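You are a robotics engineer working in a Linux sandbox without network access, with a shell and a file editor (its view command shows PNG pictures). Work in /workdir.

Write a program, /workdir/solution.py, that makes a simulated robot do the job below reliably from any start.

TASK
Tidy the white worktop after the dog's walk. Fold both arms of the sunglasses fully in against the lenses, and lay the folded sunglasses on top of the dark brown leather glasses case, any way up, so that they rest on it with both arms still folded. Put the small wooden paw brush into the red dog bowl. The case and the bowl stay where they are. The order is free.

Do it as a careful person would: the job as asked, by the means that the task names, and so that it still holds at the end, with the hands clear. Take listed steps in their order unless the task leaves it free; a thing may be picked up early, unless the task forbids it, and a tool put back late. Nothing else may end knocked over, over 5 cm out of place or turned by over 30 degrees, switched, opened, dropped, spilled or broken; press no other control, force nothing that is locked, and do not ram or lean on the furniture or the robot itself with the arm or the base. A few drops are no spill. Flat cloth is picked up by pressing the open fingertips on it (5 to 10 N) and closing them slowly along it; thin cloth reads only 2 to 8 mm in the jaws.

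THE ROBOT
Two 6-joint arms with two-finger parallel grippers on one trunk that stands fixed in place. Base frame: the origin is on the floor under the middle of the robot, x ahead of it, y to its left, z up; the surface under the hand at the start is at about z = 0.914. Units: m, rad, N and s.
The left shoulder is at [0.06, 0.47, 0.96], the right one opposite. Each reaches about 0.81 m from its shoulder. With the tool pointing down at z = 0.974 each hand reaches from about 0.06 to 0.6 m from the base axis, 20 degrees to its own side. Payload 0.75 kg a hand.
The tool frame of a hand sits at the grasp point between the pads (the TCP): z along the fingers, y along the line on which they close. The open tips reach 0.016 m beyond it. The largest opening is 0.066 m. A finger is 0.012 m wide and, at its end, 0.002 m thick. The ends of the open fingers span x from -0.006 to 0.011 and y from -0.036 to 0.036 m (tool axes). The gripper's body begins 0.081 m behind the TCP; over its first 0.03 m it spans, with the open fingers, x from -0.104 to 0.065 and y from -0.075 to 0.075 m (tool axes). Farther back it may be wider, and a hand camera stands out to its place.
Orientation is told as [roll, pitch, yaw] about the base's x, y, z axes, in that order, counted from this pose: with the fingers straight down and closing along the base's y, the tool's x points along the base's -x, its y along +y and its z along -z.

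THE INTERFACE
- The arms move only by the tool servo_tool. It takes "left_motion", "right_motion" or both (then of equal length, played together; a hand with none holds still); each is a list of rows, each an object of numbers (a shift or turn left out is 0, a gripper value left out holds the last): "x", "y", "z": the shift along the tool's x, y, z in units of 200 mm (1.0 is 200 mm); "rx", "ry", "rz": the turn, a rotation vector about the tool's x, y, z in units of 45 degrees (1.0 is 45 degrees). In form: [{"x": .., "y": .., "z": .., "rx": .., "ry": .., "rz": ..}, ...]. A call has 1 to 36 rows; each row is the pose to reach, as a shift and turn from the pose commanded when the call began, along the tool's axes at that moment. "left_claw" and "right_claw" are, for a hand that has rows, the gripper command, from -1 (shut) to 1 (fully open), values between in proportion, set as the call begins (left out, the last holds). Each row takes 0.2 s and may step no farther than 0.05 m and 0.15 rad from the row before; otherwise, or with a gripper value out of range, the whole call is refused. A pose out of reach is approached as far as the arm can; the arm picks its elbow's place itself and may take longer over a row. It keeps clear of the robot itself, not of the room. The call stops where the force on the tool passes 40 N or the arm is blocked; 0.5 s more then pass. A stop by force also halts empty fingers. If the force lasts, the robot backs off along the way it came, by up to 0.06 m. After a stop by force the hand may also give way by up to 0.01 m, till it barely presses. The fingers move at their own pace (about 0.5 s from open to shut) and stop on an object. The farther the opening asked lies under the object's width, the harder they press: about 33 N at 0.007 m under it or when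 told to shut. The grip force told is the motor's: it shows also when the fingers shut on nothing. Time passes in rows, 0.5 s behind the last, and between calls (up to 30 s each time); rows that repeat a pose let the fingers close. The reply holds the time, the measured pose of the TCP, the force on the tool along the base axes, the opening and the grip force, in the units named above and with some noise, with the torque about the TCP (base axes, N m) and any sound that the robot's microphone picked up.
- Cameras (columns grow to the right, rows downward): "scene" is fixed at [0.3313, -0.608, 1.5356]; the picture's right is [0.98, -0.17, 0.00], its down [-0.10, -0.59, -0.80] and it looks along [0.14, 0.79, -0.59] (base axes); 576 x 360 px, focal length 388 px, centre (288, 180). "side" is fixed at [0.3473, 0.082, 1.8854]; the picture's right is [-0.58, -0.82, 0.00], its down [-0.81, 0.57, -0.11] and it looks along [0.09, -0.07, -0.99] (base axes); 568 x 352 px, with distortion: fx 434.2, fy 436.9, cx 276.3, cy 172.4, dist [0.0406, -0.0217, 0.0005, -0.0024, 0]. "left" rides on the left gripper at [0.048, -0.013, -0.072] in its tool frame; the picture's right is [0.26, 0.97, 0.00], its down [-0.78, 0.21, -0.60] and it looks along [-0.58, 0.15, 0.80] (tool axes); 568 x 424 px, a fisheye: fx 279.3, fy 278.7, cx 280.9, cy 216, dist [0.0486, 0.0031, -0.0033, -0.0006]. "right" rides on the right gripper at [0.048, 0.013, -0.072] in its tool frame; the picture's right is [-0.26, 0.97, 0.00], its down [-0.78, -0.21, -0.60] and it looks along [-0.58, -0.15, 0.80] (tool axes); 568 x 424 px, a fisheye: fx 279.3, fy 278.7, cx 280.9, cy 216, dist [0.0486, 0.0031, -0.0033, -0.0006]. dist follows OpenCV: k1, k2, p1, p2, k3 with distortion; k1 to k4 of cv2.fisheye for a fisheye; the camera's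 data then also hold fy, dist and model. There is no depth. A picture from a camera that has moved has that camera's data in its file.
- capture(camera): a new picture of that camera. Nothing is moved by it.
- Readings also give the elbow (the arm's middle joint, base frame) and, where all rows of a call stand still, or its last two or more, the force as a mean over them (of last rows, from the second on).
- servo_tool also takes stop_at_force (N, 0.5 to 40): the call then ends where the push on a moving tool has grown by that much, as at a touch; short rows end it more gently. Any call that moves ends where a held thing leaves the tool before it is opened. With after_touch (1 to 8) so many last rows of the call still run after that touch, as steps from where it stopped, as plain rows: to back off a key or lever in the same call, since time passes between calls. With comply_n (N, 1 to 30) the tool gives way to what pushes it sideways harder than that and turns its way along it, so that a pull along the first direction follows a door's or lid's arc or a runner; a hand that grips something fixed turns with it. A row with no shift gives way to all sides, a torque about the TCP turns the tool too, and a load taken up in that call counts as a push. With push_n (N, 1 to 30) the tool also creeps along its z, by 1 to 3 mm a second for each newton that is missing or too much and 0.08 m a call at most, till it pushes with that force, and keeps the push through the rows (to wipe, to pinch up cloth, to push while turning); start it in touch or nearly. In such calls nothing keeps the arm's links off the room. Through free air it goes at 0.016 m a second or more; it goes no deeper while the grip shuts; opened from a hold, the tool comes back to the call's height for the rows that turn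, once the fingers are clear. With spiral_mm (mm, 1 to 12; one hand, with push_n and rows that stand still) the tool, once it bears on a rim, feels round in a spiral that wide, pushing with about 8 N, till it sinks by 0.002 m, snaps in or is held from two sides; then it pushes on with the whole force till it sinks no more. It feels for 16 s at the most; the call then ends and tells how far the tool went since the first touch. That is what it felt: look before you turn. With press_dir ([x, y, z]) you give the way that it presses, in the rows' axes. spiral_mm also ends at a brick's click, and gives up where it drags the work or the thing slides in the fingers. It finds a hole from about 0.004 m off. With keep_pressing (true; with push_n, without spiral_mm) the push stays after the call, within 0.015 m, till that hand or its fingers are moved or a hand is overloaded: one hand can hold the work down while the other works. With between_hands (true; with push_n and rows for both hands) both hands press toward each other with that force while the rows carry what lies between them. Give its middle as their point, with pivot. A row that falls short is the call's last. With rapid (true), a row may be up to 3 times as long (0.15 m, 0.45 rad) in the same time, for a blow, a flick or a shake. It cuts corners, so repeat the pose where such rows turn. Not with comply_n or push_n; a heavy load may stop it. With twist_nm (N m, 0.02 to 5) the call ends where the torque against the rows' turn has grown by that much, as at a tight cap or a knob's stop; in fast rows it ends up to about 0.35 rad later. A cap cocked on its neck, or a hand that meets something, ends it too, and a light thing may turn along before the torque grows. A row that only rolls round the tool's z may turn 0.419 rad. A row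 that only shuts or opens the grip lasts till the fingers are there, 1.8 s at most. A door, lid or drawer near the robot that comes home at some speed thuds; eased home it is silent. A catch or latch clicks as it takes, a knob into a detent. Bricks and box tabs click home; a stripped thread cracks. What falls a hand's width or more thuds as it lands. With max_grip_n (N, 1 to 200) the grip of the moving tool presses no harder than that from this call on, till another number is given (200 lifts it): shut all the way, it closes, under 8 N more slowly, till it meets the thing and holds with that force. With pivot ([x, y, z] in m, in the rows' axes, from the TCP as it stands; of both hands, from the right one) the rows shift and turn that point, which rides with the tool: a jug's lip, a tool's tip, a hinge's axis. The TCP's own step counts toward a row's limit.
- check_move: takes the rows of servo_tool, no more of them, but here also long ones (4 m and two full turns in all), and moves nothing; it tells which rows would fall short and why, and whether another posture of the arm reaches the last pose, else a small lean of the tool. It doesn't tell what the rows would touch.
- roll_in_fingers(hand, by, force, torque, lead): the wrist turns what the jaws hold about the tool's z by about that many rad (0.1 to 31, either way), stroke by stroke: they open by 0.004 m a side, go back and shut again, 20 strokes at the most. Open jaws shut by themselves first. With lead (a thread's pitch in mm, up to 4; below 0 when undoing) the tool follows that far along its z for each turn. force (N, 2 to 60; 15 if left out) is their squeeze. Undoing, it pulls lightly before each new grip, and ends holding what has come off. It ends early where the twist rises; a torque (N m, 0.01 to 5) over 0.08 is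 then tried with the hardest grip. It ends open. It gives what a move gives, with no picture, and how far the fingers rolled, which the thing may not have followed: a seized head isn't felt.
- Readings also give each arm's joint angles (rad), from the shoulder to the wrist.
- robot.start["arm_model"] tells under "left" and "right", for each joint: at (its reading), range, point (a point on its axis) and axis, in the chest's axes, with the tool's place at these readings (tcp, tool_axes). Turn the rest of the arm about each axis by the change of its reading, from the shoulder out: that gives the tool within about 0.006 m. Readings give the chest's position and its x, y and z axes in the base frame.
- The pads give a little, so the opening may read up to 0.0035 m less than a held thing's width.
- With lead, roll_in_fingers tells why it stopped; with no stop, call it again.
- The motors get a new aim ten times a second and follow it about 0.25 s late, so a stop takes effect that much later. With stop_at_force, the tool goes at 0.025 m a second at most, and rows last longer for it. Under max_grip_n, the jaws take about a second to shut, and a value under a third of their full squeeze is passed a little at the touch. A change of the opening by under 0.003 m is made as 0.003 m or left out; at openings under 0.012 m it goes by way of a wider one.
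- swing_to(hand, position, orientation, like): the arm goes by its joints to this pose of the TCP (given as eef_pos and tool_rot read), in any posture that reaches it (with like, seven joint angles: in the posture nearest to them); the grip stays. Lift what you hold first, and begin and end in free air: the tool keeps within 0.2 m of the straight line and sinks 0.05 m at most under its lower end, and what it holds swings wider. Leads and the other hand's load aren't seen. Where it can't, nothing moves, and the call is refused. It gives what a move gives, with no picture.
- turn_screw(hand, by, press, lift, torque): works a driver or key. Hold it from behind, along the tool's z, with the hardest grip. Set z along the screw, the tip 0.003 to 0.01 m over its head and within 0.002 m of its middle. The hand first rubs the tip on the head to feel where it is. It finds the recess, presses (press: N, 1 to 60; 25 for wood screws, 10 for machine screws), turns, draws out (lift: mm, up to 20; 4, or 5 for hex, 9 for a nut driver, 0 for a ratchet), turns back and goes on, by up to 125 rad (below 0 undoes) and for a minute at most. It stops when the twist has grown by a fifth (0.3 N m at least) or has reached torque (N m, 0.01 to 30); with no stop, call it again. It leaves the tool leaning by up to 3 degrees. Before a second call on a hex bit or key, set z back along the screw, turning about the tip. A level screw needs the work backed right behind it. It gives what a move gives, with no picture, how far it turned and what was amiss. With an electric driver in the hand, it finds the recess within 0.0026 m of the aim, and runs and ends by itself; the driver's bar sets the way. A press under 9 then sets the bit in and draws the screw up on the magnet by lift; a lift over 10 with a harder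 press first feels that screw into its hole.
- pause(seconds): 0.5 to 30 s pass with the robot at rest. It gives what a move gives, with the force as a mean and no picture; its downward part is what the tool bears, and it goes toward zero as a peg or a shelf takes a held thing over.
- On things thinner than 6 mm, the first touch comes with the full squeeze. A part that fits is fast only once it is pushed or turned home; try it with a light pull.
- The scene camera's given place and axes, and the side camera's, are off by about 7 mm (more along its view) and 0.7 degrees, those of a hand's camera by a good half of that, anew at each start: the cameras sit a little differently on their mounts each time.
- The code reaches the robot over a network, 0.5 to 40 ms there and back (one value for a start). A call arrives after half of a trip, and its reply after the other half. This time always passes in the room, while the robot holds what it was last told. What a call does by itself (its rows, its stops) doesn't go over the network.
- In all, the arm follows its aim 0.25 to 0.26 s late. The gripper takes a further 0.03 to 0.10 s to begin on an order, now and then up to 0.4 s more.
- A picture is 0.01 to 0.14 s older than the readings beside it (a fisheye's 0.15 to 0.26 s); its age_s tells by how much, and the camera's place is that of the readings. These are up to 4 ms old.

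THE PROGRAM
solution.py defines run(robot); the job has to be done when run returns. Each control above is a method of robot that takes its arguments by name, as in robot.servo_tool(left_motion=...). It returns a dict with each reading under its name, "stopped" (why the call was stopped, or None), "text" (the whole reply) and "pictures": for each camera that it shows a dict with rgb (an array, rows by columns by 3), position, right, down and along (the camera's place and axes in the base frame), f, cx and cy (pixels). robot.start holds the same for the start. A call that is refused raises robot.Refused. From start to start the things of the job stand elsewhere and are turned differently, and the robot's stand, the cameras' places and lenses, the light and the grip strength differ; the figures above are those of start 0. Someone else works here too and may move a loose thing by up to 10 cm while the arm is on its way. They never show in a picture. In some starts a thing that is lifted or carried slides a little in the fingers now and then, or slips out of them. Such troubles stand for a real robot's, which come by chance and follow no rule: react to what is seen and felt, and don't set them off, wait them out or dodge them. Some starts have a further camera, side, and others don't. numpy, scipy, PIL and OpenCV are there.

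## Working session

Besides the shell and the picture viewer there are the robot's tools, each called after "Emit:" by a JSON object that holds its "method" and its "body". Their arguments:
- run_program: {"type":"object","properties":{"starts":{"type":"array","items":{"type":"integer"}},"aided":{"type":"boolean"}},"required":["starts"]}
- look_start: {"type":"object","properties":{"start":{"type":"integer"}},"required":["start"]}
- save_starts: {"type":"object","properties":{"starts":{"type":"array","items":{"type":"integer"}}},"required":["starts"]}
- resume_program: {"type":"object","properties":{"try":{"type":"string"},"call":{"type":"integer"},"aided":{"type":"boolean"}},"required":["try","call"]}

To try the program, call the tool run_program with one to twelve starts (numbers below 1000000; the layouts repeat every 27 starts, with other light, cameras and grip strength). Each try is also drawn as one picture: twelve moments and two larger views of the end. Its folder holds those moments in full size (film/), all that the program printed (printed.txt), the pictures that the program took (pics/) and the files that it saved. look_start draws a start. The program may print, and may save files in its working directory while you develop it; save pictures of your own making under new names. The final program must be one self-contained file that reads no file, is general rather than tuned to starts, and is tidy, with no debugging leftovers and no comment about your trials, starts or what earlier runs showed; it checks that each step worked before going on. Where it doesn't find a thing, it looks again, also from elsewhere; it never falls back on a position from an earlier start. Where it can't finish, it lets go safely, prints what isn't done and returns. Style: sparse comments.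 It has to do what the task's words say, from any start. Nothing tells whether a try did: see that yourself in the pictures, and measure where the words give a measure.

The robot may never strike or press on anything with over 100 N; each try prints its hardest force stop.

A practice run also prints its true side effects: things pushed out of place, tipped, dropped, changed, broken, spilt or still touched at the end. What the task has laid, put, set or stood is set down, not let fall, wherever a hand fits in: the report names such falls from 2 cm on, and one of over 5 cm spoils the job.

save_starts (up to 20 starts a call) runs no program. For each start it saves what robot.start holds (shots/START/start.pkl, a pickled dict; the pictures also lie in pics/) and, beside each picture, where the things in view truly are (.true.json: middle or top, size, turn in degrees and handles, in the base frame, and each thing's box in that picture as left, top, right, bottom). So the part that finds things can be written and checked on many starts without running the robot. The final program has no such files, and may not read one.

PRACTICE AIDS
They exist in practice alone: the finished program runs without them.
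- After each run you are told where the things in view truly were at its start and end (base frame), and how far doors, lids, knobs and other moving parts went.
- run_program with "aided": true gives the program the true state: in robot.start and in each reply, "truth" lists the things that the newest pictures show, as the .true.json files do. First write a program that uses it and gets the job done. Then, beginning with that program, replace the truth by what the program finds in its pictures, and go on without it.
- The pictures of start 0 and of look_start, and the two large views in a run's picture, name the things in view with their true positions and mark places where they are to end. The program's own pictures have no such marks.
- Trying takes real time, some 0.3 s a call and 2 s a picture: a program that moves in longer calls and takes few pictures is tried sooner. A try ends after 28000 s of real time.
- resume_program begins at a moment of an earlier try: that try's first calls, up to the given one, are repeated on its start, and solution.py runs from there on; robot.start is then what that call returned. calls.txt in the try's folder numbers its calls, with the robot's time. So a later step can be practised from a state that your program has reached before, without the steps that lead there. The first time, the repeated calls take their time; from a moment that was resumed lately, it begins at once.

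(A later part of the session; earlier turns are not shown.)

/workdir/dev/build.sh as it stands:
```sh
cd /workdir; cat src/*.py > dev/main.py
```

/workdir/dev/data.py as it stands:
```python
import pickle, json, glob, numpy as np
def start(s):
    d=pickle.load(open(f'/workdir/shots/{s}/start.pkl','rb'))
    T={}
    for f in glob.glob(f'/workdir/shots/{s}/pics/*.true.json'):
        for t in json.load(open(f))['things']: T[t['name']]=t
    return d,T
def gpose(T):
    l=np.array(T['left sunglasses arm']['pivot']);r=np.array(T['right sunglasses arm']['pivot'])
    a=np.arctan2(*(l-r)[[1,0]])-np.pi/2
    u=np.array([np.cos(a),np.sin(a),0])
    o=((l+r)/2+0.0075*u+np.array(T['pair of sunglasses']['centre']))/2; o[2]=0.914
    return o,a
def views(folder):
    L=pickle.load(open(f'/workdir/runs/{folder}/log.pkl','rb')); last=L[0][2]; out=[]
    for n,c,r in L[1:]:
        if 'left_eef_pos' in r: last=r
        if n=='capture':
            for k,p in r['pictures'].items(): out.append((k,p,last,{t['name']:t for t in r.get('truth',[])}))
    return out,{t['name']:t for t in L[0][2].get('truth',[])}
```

```bash
cd /workdir && cat src/5_world.py src/6_hands.py
```

```text
FLAT = np.array([0.05, 0.05, 0.0007, 0.01, 0.01, 0.5])
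ASKEW = np.array([0.05, 0.05, 0.025, 0.5, 0.5, 0.5])
HANDLED = np.array([0.003, 0.003, 0.002, 0.04, 0.04, 0.05])
GATE = 30.0


class World:
    """A Kalman filter over the things' poses and the errors of the arms and cameras, and a map of the clutter."""

    def __init__(self, robot):
        self.robot = robot
        self.arms = [Arm(robot, name) for name in ("right", "left")]
        self.cameras = [FixedCamera(name, data) for name, data in robot.start["pictures"].items()
                        if name not in ("right", "left")]
        self.things = self.bowl, self.glasses, self.case, self.brush = Bowl(), Glasses(), Case(), Brush()
        parts = [*self.arms, *self.cameras, *self.things]
        spreads = [getattr(part, "spread", FLAT) for part in parts]
        ends = np.cumsum([len(spread) for spread in spreads])
        self.span = {part: slice(end - len(spread), end) for part, spread, end in zip(parts, spreads, ends)}
        self.covariance = np.diag(np.concatenate(spreads) ** 2)
        self.clutter = Clutter()

    def without_memory_of(self, thing, spread):
        covariance, span = self.covariance.copy(), self.span[thing]
        covariance[span] = covariance[:, span] = 0
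        covariance[span, span] = np.diag(np.square(spread))
        return covariance

    def suppose(self, thing, pose, spread):
        thing.pose, self.covariance = pose, self.without_memory_of(thing, spread)

    def loosen(self, part, spread):
        self.covariance[self.span[part], self.span[part]] += np.diag(np.square(spread))

    def slopes(self, eye, thing, point):
        slopes = np.zeros((6, len(self.covariance)))
        slopes[:, self.span[thing]], slopes[:, self.span[eye]] = np.eye(6), -eye.motions(point)
        return slopes

    def absorb(self, eye, thing, fit, expected, covariance):
        """Takes the fit in, unless it is at odds with what was expected."""
        slopes, surprise = self.slopes(eye, thing, fit.p), expected.step_to(fit)
        weight = np.linalg.inv(slopes @ covariance @ slopes.T + fit.noise)
        self.chi = surprise @ weight @ surprise
        if self.chi > GATE:
            return False
        gain = covariance @ slopes.T @ weight
        thing.pose, thing.sighting = Pose(expected.p, expected.R, fit.folds), fit
        thing.missed = thing.lost = False
        self.covariance = covariance - gain @ slopes @ covariance
        self.covariance = (self.covariance + self.covariance.T) / 2
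        for part, span in self.span.items():
            part.nudge(gain[span] @ surprise)
        return True

    def observe(self, eye, picture, thing, wanted):
        """Follows the thing where it was, or else looks for it all over the picture."""
        known, turned = thing.pose, []
        if known is not None:
            walled_in = thing is self.brush and not self.bowl.lost and self.bowl.bears(thing)
            if unit(picture.p - known.p)[2] < (0.8 if walled_in else 0.4) and not wanted:
                return False
            slopes = self.slopes(eye, thing, known.p)
            doubt = np.sqrt(np.diag(slopes @ self.covariance @ slopes.T))
            fit = thing.fit(picture, known, 0.004 + 2.5 * doubt[:3].max(), max(0.05, doubt[3:5].max()))
            if fit.seen < 0.4 and not (wanted or thing.missed):
                return False
            turned = [other for other in thing.turned_fits(picture, fit) if other.score > fit.score + 0.15]
            if not turned and fit.good and (wanted or fit.seen > 0.4) and self.absorb(eye, thing, fit, known, self.covariance):
                return True
            if not turned and wanted and doubt[:3].max() < 0.005 and thing.plausible(fit) and apart(fit, known) < 0.008:
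                thing.sighting, thing.missed = fit, False
                return True
            thing.missed = True
        found = [fit for fit in ranked(turned + thing.search(picture))
                 if fit.seen > 0.6 and (known is None or np.linalg.norm(fit.p - known.p) < thing.leeway)]
        for spread, fit in itertools.product((FLAT, ASKEW) if wanted else (FLAT,), found):
            if fit.score > found[0].score - 0.2 and self.absorb(
                    eye, thing, fit, thing.at_rest(fit), self.without_memory_of(thing, spread)):
                return True
        return False

    @staticmethod
    def observe_load(arm, picture):
        """Finds how the load sits in the fingers, in which it may have slid or swung."""
        thing = arm.load
        for swing in (0, 0.25, -0.25, 0.5, -0.5):
            fit = thing.fit(picture, arm.tool @ Pose(np.zeros(3), about(1, swing)) @ arm.held, 0.01, 0.15)
            if fit.good or fit.support > 0.5 and apart(fit, thing.pose) < 0.005:
                break
        else:
            return False
        surprise = thing.pose.step_to(fit)
        for spread in (HANDLED, ASKEW):
            pull = np.linalg.solve(np.diag(spread ** 2) + fit.noise, surprise)
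            if surprise @ pull < GATE / 3:
                break
        thing.pose, thing.sighting = Pose(thing.pose.p, thing.pose.R, fit.folds).moved(spread ** 2 * pull), fit
        arm.held = arm.tool.inverted() @ thing.pose
        return True

    def take_picture(self, eye):
        picture = Picture(self.robot.capture(camera=eye.name)["pictures"][eye.name])
        if eye in self.arms:
            self.loosen(eye, eye.drift)
            eye.calibrate_mount(copy.deepcopy(picture))
        eye.place(picture)
        for arm in self.arms:
            arm.hide_in(picture, arm is eye)
        return picture

    def look(self, eye, wanted=None):
        """Takes a picture and returns the things that it bears out."""
        self.picture, seen, loads = self.take_picture(eye), [], [arm.load for arm in self.arms]
        for arm in self.arms:
            if arm.load:
                arm.load.pose = arm.tool @ arm.held
                if arm is eye and self.observe_load(arm, self.picture):
                    seen.append(arm.load)
                self.picture.hide(arm.load.pose.outer(arm.load.cloud))
        for thing in self.things:
            if thing not in loads and self.observe(eye, self.picture, thing, thing is wanted):
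                seen.append(thing)
                eye.place(self.picture)
        return seen

    def distance(self, points, ignoring=()):
        return np.min([self.clutter.distance(points)] + [
            thing.distance(points) for thing in self.things if thing.pose is not None and thing not in ignoring], 0)

    def clearance(self, arm, q, width, ignoring=()):
        centres, radii = arm.balls(q, width)
        over_table = centres[..., 2] - TABLE + np.where(radii < 0.01, 0.01, 0)
        return (np.minimum(self.distance(centres, ignoring), over_table) - radii).min(-1)

    def load_clearance(self, arm, q):
        if not arm.load:
            return np.ones(len(q))
        p, R, _ = forward(q)
        points = arm.held.outer(arm.load.hull) @ R.swapaxes(1, 2) + (p + arm.shoulder)[:, None]
        return np.minimum(self.distance(points, [arm.load]), points[..., 2] - TABLE + 0.01).min(1)

    def awkwardness(self, arm, poses, width, ignoring=(), room=0.012):
        cost = arm.strain(poses.p, poses.R)
        possible = np.isfinite(cost)
        clearance = self.clearance(arm, arm.joints_for(poses.p[possible], poses.R[possible]), width, ignoring)
        cost[possible] += crowding(clearance, room)
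        return cost


class Clutter:
    """Where the worktop is bare and where other things stand: coloured ones count as low, large tan ones as tall."""

    def __init__(self, pictures=(), things=()):
        self.bare = np.zeros(GRID.shape[:2], bool)
        for picture in pictures:
            (light, shown), (colour, _) = (picture.from_above(cue, 0.0) for cue in ("light", "colour"))
            self.bare |= shown & (light > 0.5) & (colour < 0.12)
            for thing in things:
                picture.hide(thing.pose.outer(thing.cloud))
        self.low, self.tall = self.gaps(pictures, "colour", 0.015, 2), self.gaps(pictures, "tan", 0.045, 9)

    @staticmethod
    def gaps(pictures, cue, height, blur):
        """How far each cell lies from the nearest patch of that cue."""
        marked = np.zeros(GRID.shape[:2])
        for picture in pictures:
            value, shown = picture.from_above(cue, height)
            marked[shown & (value > 0.21)] = 1
        free = cv2.GaussianBlur(marked, (0, 0), blur) < 0.38
        return np.minimum(cv2.distanceTransform(np.uint8(free), cv2.DIST_L2, 5) * CELL, 1)

    @staticmethod
    def cells(points):
        cells = np.clip(np.round((points[..., :2] - GRID[0, 0]) / CELL), 0, np.subtract(GRID.shape[:2], 1))
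        return tuple(np.moveaxis(cells.astype(int), -1, 0))

    def distance(self, points):
        cells, height = self.cells(points), points[..., 2] - TABLE
        return np.minimum(np.maximum(self.low[cells] + 0.007, height - 0.027),
                          np.maximum(self.tall[cells] - 0.03, height - 0.25))


def backed_off(pose, gap):
    return pose.shifted(-gap * pose.R[..., 2])


def cheapest(options):
    cost, *choice = min(options, key=lambda option: option[0], default=[np.inf])
    if not np.isfinite(cost):
        raise Setback("no hand can get there")
    return choice


class Hands:
    """Moving about, looking, picking up and setting down."""

    def __init__(self, robot):
        self.world = World(robot)
        self.arms = self.world.arms
        self.taken_from = None

    def travel(self, arm, goal):
        """Takes the arm to the joint position by the lowest way that is clear."""
        for other in self.arms:
            if other is not arm and goal is not arm.home:
                self.park(other)
        ends = np.array([arm.q, goal])
        p, R, _ = forward(ends)
        routes = []
        for lift, back in itertools.product((0, 0.02, 0.04, 0.06, 0.08, 0.11, 0.15, 0.2), (0, 1)):
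            way = unit(UP - 3 * back * R[..., 2])
            rise = np.maximum(p[:, 2].min() + lift - p[:, 2], 0)
            raised = inverse(p + way * (rise / way[:, 2])[:, None], R, 0.28).clip(JOINT_LOW, JOINT_HIGH + 0.05)
            path = np.vstack([ends, subdivide([ends[0], *raised, ends[1]], 0.012, 0.06)])
            clearance = np.c_[self.world.clearance(arm, path, arm.width, [arm.load]), self.world.load_clearance(arm, path)]
            lack = max((np.minimum(clearance[:2].min(0) - 0.003, 0.022) - clearance).max(), 0)
            routes.append((20 * lack + lift if lack < 0.02 else np.inf, raised))
            if lack == 0:
                break
        arm.follow([*cheapest(routes)[0].repeat(2, 0), goal], 0.015 if arm.load else 0.03)

    def go_to(self, arm, pose):
        self.travel(arm, arm.joints_for(pose.p, pose.R))

    def park(self, arm):
        if not arm.parked:
            self.travel(arm, arm.home)

    def views(self, arms, point, distance, thing=None):
        """Has a hand camera look at the point from one place after another, and yields the things seen."""
        heading, lean, farther = combinations(np.arange(-1.8, 1.9, 0.2), np.arange(0.0, 0.85, 0.1), (0, 0.03, 0.06, 0.1))
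        R = about(2, heading) @ about(1, -lean) @ DOWN_TOOL
        poses = Pose(point - (distance + farther)[:, None] * R[..., 2], R)
        eyes = (poses @ arms[0].mount).p
        cost = 2 * (lean - 0.3) ** 2 + 8 * farther + (thing.view_costs(eyes) if thing else 0)
        for _ in range(3):
            costs = [cost + self.world.awkwardness(arm, poses, OPENING, [arm.load], 0.04)
                     + crowding(self.world.load_clearance(arm, arm.joints_for(poses.p, poses.R)) - 0.02, 0.02) for arm in arms]
            arm, best = cheapest((each.min() + 0.5 * arm.parked, arm, each.argmin()) for arm, each in zip(arms, costs))
            cost += 10 * ramp(np.linalg.norm(eyes - eyes[best], axis=1), 0.12, 0)
            self.go_to(arm, poses[best])
            if arm.width < 0.064 and not arm.load:
                arm.grip(OPENING)
            yield self.world.look(arm, thing)

    def inspect(self, thing, arms):
        """Gets a close view of the thing, and of the sunglasses' arms as well."""
        for _ in range(3):
            before, unread = thing.pose, np.ones(len(thing.pose.folds), bool)
            for seen in self.views(arms, before.p, thing.viewing_distance, thing):
                if thing not in seen:
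                    for camera in self.world.cameras:
                        self.world.look(camera, thing)
                if np.linalg.norm(thing.pose.p - before.p) > 0.04:
                    break
                if thing in seen:
                    unread &= thing.sighting.arms_seen[:len(unread)] < 0.6
                    if not unread.any():
                        return
            else:
                break
        if thing.missed:
            thing.lost = True
            raise Setback(f"no clear view of the {thing.name}")

    def confirm(self, arm, thing):
        before = thing.pose
        if thing not in self.world.look(arm, thing):
            raise Setback(f"lost sight of the {thing.name}")
        if apart(before, thing.pose) > 0.01:
            raise Setback(f"the {thing.name} moved")

    def survey(self):
        """Looks with the fixed cameras, and with the hands from above the worktop while a thing is lost."""
        world, pictures = self.world, []
        for arm in self.arms:
            self.park(arm)
        for camera in world.cameras:
            world.look(camera)
            pictures.append(world.picture)
        for x, y in ((0.45, -0.08), (0.45, -0.3), (0.45, 0.1), (0.35, 0.25), (0.55, 0.2)):
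            if any(thing.lost for thing in world.things):
                with contextlib.suppress(Setback):
                    next(self.views([self.arms[y > 0]], np.array([x, y, TABLE]), 0.24))
        world.clutter = Clutter(pictures, [thing for thing in world.things if thing.pose is not None])

    @staticmethod
    def check_hold(arm):
        if not arm.load.held_widths[0] < arm.width < arm.load.held_widths[1]:
            raise Setback(f"no proper hold of the {arm.load.name}")

    def pick(self, arm, thing, grasp):
        thing.failed_grasps.append(grasp)
        if arm.width < 0.064:
            arm.grip(OPENING)
        self.go_to(arm, backed_off(thing.pose @ grasp, 0.06))
        self.confirm(arm, thing)
        arm.line(backed_off(thing.pose @ grasp, thing.approach), 0.006)
        self.confirm(arm, thing)
        for _ in range(3):
            arm.line(backed_off(thing.pose @ grasp, thing.approach - 0.012), 0.005)
            arm.settle()
            arm.line(thing.pose @ grasp, 0.004)
            arm.sink_to((thing.pose @ grasp).p[2])
            self.confirm(arm, thing)
            if arm.tool.p[2] < (thing.pose @ grasp).p[2] + 0.002:
                break
        arm.grip(0.0)
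        self.taken_from, arm.load = arm.tool, thing
        arm.held = thing.squared(thing.pose.inverted() @ arm.tool).inverted()
        arm.held.folds = thing.pose.folds
        self.check_hold(arm)
        thing.failed_grasps.clear()
        arm.line(arm.tool.shifted(0.018 * UP), 0.005)
        self.world.look(arm)
        self.check_hold(arm)

    def placing_costs(self, arm, thing, places, grasps):
        """For each of the grasps, what speaks against each of the places."""
        ignoring = [thing, self.world.case] if thing is self.world.glasses else [thing]
        return self.world.awkwardness(arm, places[0] @ grasps[:, None], thing.release, ignoring) + places[1]

    def put(self, arm, places, base=None):
        """Sets the load down in the best of the places, looking at it and at its base on the way."""
        world, thing = self.world, arm.load

        def target(inertia, worst=np.inf):
            (poses, costs), now = places(), arm.tool @ arm.held
            costs = self.placing_costs(arm, thing, (poses, costs), arm.held.inverted()[None])[0].clip(max=worst)
            way = np.linalg.norm(np.c_[30 * (poses.p - now.p)[:, :2], turn_of(poses.R @ now.R.T)], axis=1)
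            return poses[cheapest(zip(costs + inertia * way, itertools.count()))[0]] @ arm.held.inverted()

        for _ in range(4):
            goal = target(0.1)
            self.go_to(arm, goal.shifted((base.hover if base else 0.02) * UP))
            self.check_hold(arm)
            if not any(base in world.look(eye, base) + [None] for eye in (arm, *world.cameras)):
                self.inspect(base, [arm])
                self.go_to(arm, goal.shifted(base.hover * UP))
            if apart(goal, target(3, 3)) < 0.012:
                break
        else:
            raise Setback(f"the place for the {thing.name} keeps changing")
        arm.line(target(3, 3).shifted(0.01 * UP), 0.006)
        arm.settle(2)
        world.look(arm)
        self.check_hold(arm)
        goal = target(9, 1)
        arm.line(goal.shifted(0.001 * UP), 0.004)
        arm.sink_to(goal.p[2] + 0.003)
        self.let_go(arm)

    def let_go(self, arm):
        thing, arm.load = arm.load, None
        self.world.suppose(thing, arm.tool @ arm.held, 3 * HANDLED)
        arm.grip(thing.release)
        arm.line(backed_off(arm.aimed, 0.035), 0.005)

    def free_spots(self, thing, around):
        """Poses nearby in which the thing would lie free on the bare worktop, and what speaks against each."""
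        world, lying = self.world, thing.at_rest(around)
        x, y, yaw = combinations(np.linspace(-0.2, 0.06, 14), np.linspace(-0.2, 0.2, 21), np.linspace(-1.2, 1.2, 7))
        spots = Pose(lying.p + np.c_[x, y, 0 * x], about(2, yaw) @ lying.R)
        points = spots.p[:, None] + thing.hull @ spots.R.swapaxes(1, 2)
        bare = world.clutter.bare[world.clutter.cells(points)] | (np.linalg.norm(points - lying.p, axis=-1) < 0.09)
        cost = crowding(world.distance(points, [thing]).min(1) - 0.006, 0.015) + 3 * np.hypot(x, y)
        free = np.isfinite(cost) & (bare.mean(1) > 0.8) | (np.abs([x, y, yaw]).max(0) < 1e-6)
        return spots[free], np.minimum(cost[free], 5)

    def recover(self):
        """Sets down what is held and draws the hands back from the things."""
        world = self.world
        for arm in self.arms:
            thing = arm.load
            if thing:
                arm.grip(0.0)
                pose = arm.tool @ arm.held
                if arm.width < 0.001:
                    arm.load, thing.missed = None, True
                    world.suppose(thing, thing.at_rest(pose), FLAT)
                elif apart(arm.tool, self.taken_from) < 0.008:
                    self.let_go(arm)
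                else:
                    spots = self.free_spots(thing, self.taken_from @ arm.held)
                    self.put(arm, lambda: spots)
            if world.clearance(arm, arm.q, arm.width) < 0.008:
                arm.line(backed_off(arm.tool, 0.035), 0.005)
```

```bash
cd /workdir && cat src/7_job.py; cat dev/hook.py; cat dev/t_plan.py
```

```text
class Job(Hands):
    def fold(self):
        """Pushes the next arm of the sunglasses round its hinge with the shut fingers."""
        world, glasses = self.world, self.world.glasses
        self.inspect(glasses, self.arms)
        while glasses.open_arms:
            k, before = glasses.open_arms[0], glasses.pose.folds.sum()
            arm, sweep = self.plan_fold(k)
            if not arm.finger_views:
                self.inspect(glasses, [arm])
            arm.grip(0.0)
            self.go_to(arm, glasses.pose @ sweep[0])
            self.confirm(arm, glasses)
            poses = glasses.pose @ sweep
            arm.follow(arm.joints_for(poses.p, poses.R), 0.007)
            arm.settle(1)
            glasses.pose.folds[k] = glasses.stop(k)
            world.loosen(glasses, 1.5 * HANDLED)
            arm.line(backed_off(poses[-1], 0.015).shifted(0.03 * UP))
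            self.inspect(glasses, [arm])
            if glasses.open_arms and glasses.pose.folds.sum() < before + 0.1:
                raise Setback("an arm of the sunglasses did not fold")

    def plan_fold(self, k):
        world, glasses, options = self.world, self.world.glasses, []
        for heading, lean, roll in itertools.product(np.arange(-0.8, 0.9, 0.2), (0.5, 0.65, 0.8), (-0.25, 0, 0.25)):
            sweep = glasses.sweep(k, about(0, roll) @ about(2, heading) @ about(1, -lean) @ DOWN_TOOL)
            poses = glasses.pose @ sweep
            for arm in self.arms:
                cost = world.awkwardness(arm, poses, 0.0, [glasses]).max()
                centres, radii = arm.balls(arm.joints_for(poses.p, poses.R), 0.0)
                cost += crowding((glasses.arm_distance(glasses.pose, centres, 1 - k) - radii)[:, radii > 0.008].min(), 0.012)
                cost += heading ** 2 + 3 * (lean - 0.75) ** 2 + 3 * roll ** 2 + 0.3 * arm.parked
                options.append((cost, arm, sweep))
        return cheapest(options)

    def goals(self, thing):
        """Poses in which the thing may end, and what speaks against each."""
        world = self.world
        rest, height = thing.nearest_rest(thing.pose)
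        lying = Pose(height * UP - rest @ thing.middle * [1, 1, 0], rest)
        if thing is world.brush:
            yaw, tilt = combinations(ROUND, np.linspace(-0.3, 0.3, 5))
            p = world.bowl.pose.p + np.outer(world.bowl.floor + 0.045 * abs(tilt), UP)
            return Pose(p, about(2, yaw) @ about(1, tilt)) @ lying, (tilt / 0.3) ** 2
        flip, askew = combinations((-1, 1), np.linspace(-0.24, 0.24, 5))
        R = about(1, 0.04) @ about(2, flip * np.pi / 2 + askew)
        return world.case.pose @ Pose(np.tile(world.case.top, (len(R), 1)), R) @ lying, (askew / 0.2) ** 2

    def plan(self, thing):
        """The arm and grasp that take the thing to its goal, or else to spots from which that is easy."""
        world, goals = self.world, self.goals(thing)
        tools, oddness = thing.grasps(thing.pose)
        grasps = thing.pose.inverted() @ tools
        doubt = sum(ramp(np.linalg.norm(turn_of(grasps.R @ failed.R.T), axis=1), 0.5, 0) for failed in thing.failed_grasps)
        taking = {arm: oddness + doubt + world.awkwardness(arm, tools, OPENING, [thing]) for arm in self.arms}

        def options(places, tried):
            for arm, cost in taking.items():
                best = np.argsort(cost)[:tried]
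                total = cost[best] + self.placing_costs(arm, thing, places, thing.squared(grasps[best])).min(1)
                yield total.min(), arm, grasps[best[total.argmin()]], None if places is goals else places

        ways = list(options(goals, 150))
        if min(way[0] for way in ways) > 3:
            spots, costs = self.free_spots(thing, thing.pose)
            plain = np.argsort(oddness - lean_cost(np.arccos(-tools.R[:, 2, 2].clip(-1, 1))))[:48]
            onward = np.min([self.placing_costs(arm, thing, (spots, costs), grasps[plain]).T + oddness[plain]
                             + self.placing_costs(arm, thing, goals, grasps[plain]).min(1, initial=12)
                             for arm in self.arms], (0, 2))
            ways += options((spots, onward), 60)
        self.ways = ways
        return cheapest(ways)

    def transfer(self, thing, base):
        if thing.missed:
            self.inspect(thing, self.arms)
        if base.bears(thing):
            return
        arm, grasp, spots = self.plan(thing)
        if spots is None:
            self.inspect(base, [arm])
        self.inspect(thing, [arm])
        if base.bears(thing) or thing is self.world.glasses and thing.open_arms:
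            return
        arm, grasp, spots = self.plan(thing)
        self.pick(arm, thing, grasp)
        if spots is None:
            self.put(arm, lambda: self.goals(thing), base)
        else:
            self.put(arm, lambda: spots)
        self.inspect(thing, [arm])

    def undone(self):
        """What is not done yet, each with the step that does it."""
        bowl, glasses, case, brush = self.world.things
        steps = {}
        if glasses.lost or glasses.open_arms:
            steps["folding the sunglasses"] = self.fold, (), [glasses]
        for thing, base, words in ((brush, bowl, "putting the brush into the bowl"),
                                   (glasses, case, "laying the sunglasses on the case")):
            if thing.lost or base.lost or not base.bears(thing):
                steps[words] = self.transfer, (thing, base), [thing, base]
        return steps

    def attempt(self, step, *arguments):
        try:
            self.recover()
            step(*arguments)
            return True
        except (Setback, self.world.robot.Refused) as setback:
            print("Setback:", setback)
        for _ in range(3):
            with contextlib.suppress(Setback, self.world.robot.Refused):
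                self.recover()
                break
        return False

    def run(self):
        tries = collections.Counter()
        self.attempt(self.survey)
        while steps := [(words, step) for words, step in self.undone().items() if tries[words] < TRIES]:
            words, (step, arguments, things) = steps[0]
            tries[words] += 1
            if not any(thing.lost for thing in things):
                self.attempt(step, *arguments)
            if any(thing.lost for thing in things) or not self.undone():
                self.attempt(self.survey)
        for arm in self.arms:
            self.attempt(self.park, arm)
        for words in self.undone():
            print("Not done:", words)


def run(robot):
    Job(robot).run()
import sys, os, time, pickle, traceback
import numpy as np, cv2
import main as M
from draw import draw
NAMES={'sunglasses':'pair of sunglasses','glasses case':'leather glasses case','paw brush':'paw brush','dog bowl':'dog food bowl'}
class Spy:
    def __init__(s,r):
        s.r=r;s.start=dict(r.start);s.Refused=r.Refused;s.log=[('start',{},s.start)];s.T={};s.n=0;s.t=0;s.note(r.start)
        if 'arm_model' not in s.start: s.start['arm_model']=pickle.load(open('/workdir/shots/0/start.pkl','rb'))['arm_model']
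        if len(s.start.get('pictures') or {})<3:
            s.start['pictures']={c:r.capture(camera=c)['pictures'][c] for c in('scene','left','right')}
    def note(s,r):
        for t in r.get('truth',[]) or []: s.T[t['name']]=t
        s.t=r.get('time_s',s.t)
    def __getattr__(s,n):
        def f(**k):
            r=getattr(s.r,n)(**k);s.log.append((n,k,r));s.note(r);s.n+=1
            extra={a:b for a,b in r.items() if a not in s.start and a not in('truth','taken','stops so far') and 'stopped' not in a and 'mean force' not in a and 'joints allow' not in a}
            if r.get('stopped') or extra: print('   !!',s.n,str(r.get('stopped'))[:70],extra)
            return r
        return f
    def state(s):
        T=s.T;g=T.get('pair of sunglasses',{})
        return ' '.join(f"{n[0]}{T[n]['now']}" for n in('left sunglasses arm','right sunglasses arm') if n in T)+f" G {g.get('centre')} {g.get('yaw')} {g.get('tilt')}"
SPY=[None]
def wrap(cls,name,after=None,before=None):
    f=getattr(cls,name)
    def g(self,*a,**k):
        if before: before(self,*a,**k)
        r=f(self,*a,**k)
        if after: after(self,r,*a,**k)
        return r
    setattr(cls,name,g)
def desc(t):
    p=t.pose
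    return f"{t.name[:5]} {(p.p*1e3).round().astype(int)} y{np.degrees(p.yaw):.0f} t{np.degrees(np.arccos(np.clip(p.R[2,2],-1,1))):.0f}"+(f" f{np.degrees(p.folds).round()} {t.sighting.arms_seen.round(2)}" if len(p.folds) else '')
def looked(w,seen,eye,*a,**k):
    n=SPY[0].n
    print(f'  {n} look',eye.name,'|',' | '.join(desc(t) if t in (w.glasses,w.brush) else t.name[-4:] for t in seen),'| missed',[t.name for t in w.things if t.missed])
    im=draw(w.picture,[(t,t.pose,(0,255,0) if t in seen else (255,0,255)) for t in w.things],False)
    cv2.imwrite(f'v{n:03d}_{eye.name}.jpg',im[...,::-1])
def lag(a):
    return ((M.forward(a.read)[0]-M.forward(a.aim)[0])*1e3).round(1)
def install(verbose=True):
    if getattr(M,'hooked',0): return
    M.hooked=1
    wrap(M.World,'look',looked)
    if verbose:
        wrap(M.Arm,'follow',lambda a,r,*x,**k:print(f'  {SPY[0].n} follow',a.name,(a.tool.p*1e3).round(),'lag',lag(a),'t',SPY[0].t))
        wrap(M.Arm,'settle',lambda a,r,*x,**k:print(f'  {SPY[0].n} settle',lag(a),a.reply[a.name+'_contact_force']))
    wrap(M.Arm,'grip',lambda a,r,*x,**k:print(f'  {SPY[0].n} grip',x,a.width,a.reply[a.name+'_grip_force']))
    for n in('fold','transfer','pick','put','recover','survey'): wrap(M.Job,n,before=lambda j,*a,n=n:print(SPY[0].n,n.upper(),*[getattr(x,'name','') for x in a]))
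    wrap(M.Job,'plan',lambda j,r,t:print('  plan',np.round([w[0] for w in j.ways],1),r[0].name,'grasp',(r[1].p*1e3).round(),r[1].R[:,1:].T.round(2).tolist(),'' if r[2] is None else 'RELAY'))
def session(robot,body,verbose=True):
    import io,contextlib
    install(verbose);spy=SPY[0]=Spy(robot);t=time.time();out=io.StringIO()
    with contextlib.redirect_stdout(out):
        try: body(spy)
        except Exception: print('\n'.join('ERR '+l for l in traceback.format_exc().splitlines()[-7:]))
    open('full.txt','w').write(out.getvalue())
    print('\n'.join(l[:90] for l in out.getvalue().splitlines() if l.startswith(('Setback','Not done','ERR','   !!'))))
    pickle.dump(spy.log,open('log.pkl','wb'));print('calls',spy.n,'sim',spy.t,'real',round(time.time()-t))
def dropper(name,times,lo=.3,hi=.9):
    """practice only: lets the load fall on its way"""
    f=M.Arm.send;left=[times];M.TRIES=times+3;rng=[None]
    def send(a,commands,**o):
        if rng[0] is None: rng[0]=np.random.default_rng(int(abs(a.read.sum())*1e5))
        if a.load and a.load.name==name and left[0] and len(commands)>10:
            left[0]-=1;n=int(len(commands)*rng[0].uniform(lo,hi))
            f(a,commands[:n]);f(a,commands[n:n+2],**{a.name+'_claw':1.});f(a,commands[n+1:n+2]*2)
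            T=SPY[0].T[NAMES[name]];raise M.Setback(f"DROP {n}/{len(commands)} {T['centre']} {T['yaw']} {T['tilt']} {SPY[0].T['left sunglasses arm']['axis']} {SPY[0].state()[:12]}")
        f(a,commands,**o)
    M.Arm.send=send
import sys,time,pickle;sys.path.insert(0,'dev')
from main import *
from data import *
class R:
    def capture(s,camera): return s.start
N=['dog food bowl','pair of sunglasses','leather glasses case','paw brush']
def setup(s):
    r=R();r.start,T=start(s);j=Job(r);w=j.world
    for t,n in zip(w.things,N): t.pose=Pose(np.r_[T[n]['centre'][:2],TABLE],about(2,np.radians(T[n]['yaw']+90*(t is w.glasses))),np.radians([87,82]) if t is w.glasses else ())
    w.clutter=Clutter([w.take_picture(c) for c in w.cameras],w.things)
    return j,w
if __name__=='__main__':
  from mont import mont
  ims=[]
  for s in range(27):
    j,w=setup(s);o=[];t0=time.time()
    im=np.dstack([w.clutter.bare*120]*3).astype(np.uint8);im[w.clutter.low==0]=[0,0,255];im[w.clutter.tall<=0.03]=[255,200,0]
    G=np.dstack([GRID,np.full(GRID.shape[:2],TABLE+.005)])
    for t in w.things: im[t.distance(G)<0]=[0,255,0]
    for t in(w.glasses,w.brush):
        try: a,g,sp=j.plan(t)
        except Setback: o.append('none');continue
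        o.append(f'{np.round([x[0] for x in j.ways],1)} {a.name[0]} lean {np.arccos(-g.R[2,2]):.2f}')
        if sp is not None: t.pose=sp;im[t.distance(G)<0]=[255,0,0]
    print(s,' | '.join(o),round(time.time()-t0,1))
    ims.append(im[::-1,::-1].copy())
  mont(ims,'dev/a.png',6,list(range(27)))
```

```bash
cd /workdir && sed -i 's/        if sp is not None: t.pose=sp;im\[t.distance(G)<0\]=\[255,0,0\]/        if sp is not None: t.pose=sp[0][sp[1].argmin()];im[t.distance(G)<0]=[255,0,0]/' dev/t_plan.py && sh dev/build.sh && timeout 500 python dev/t_plan.py 2>&1 | tail -30
```

```text
0 [0.1 inf] r lean 0.15 | [inf 6.7 4.9 7.8] r lean 0.79 1.4
1 [0.2 1.1] r lean 0.15 | [inf 2.1] l lean 0.61 0.5
2 [0.2 inf] r lean 0.30 | [inf inf 5.2 inf] r lean 0.72 1.2
3 [6.  0.3] l lean 0.30 | [inf 0.1] l lean 0.30 0.6
4 [0.2 inf] r lean 0.30 | [inf inf  6. inf] r lean 0.79 1.6
5 [0.1 inf] r lean 0.15 | [inf 4.1 1.  4.4] r lean 0.60 2.3
6 [0.2 2. ] r lean 0.30 | [inf 0.1] l lean 0.30 0.4
7 [1.6 0.3] l lean 0.30 | [inf 0.4] l lean 0.33 0.5
8 [0.1 6. ] r lean 0.00 | [1.9 1.1] l lean 0.75 0.3
9 [0.3 0.2] l lean 0.45 | [inf 0.1] l lean 0.15 0.5
10 [0.5 3.1] r lean 0.60 | [inf 2.6] l lean 0.61 0.2
11 [1.  0.2] l lean 0.15 | [inf  0.] l lean 0.00 0.5
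12 [0.3 2.3] r lean 0.45 | [inf 3.5 3.8 3.9] l lean 0.79 2.4
13 [3.5 0.5] l lean 0.60 | [inf  1.] l lean 0.45 0.6
14 [0.7 inf] r lean 0.60 | [inf 1.4] l lean 0.76 0.4
15 [0.5 0.2] l lean 0.45 | [inf  0.] l lean 0.15 0.6
16 [0.3 inf] r lean 0.30 | [inf 1.5] l lean 0.52 0.5
17 [0.2 inf] r lean 0.30 | [inf 2.7] l lean 0.90 0.4
18 [0.2 5.5] r lean 0.30 | [inf 1.1] l lean 0.75 0.4
19 [0.1 inf] r lean 0.15 | [2.2 1. ] l lean 0.60 0.5
20 [0.2 3.1] r lean 0.15 | [inf 0.4] l lean 0.47 0.6
21 [1.3 2.3] r lean 0.60 | [inf 4.6 3.  4.9] r lean 0.76 1.7
22 [0.1 inf] r lean 0.15 | [1.4 3. ] r lean 0.61 0.6
23 [0.7 6.7] r lean 0.60 | [inf 1.5] l lean 0.52 0.2
24 [0.3 0.1] l lean 0.30 | [inf  0.] l lean 0.00 0.7
25 [0.2 0.2] r lean 0.30 | [inf 0.1] l lean 0.15 0.6
26 [0.9 1.5] r lean 0.75 | [inf 1.7] l lean 0.76 0.4
```

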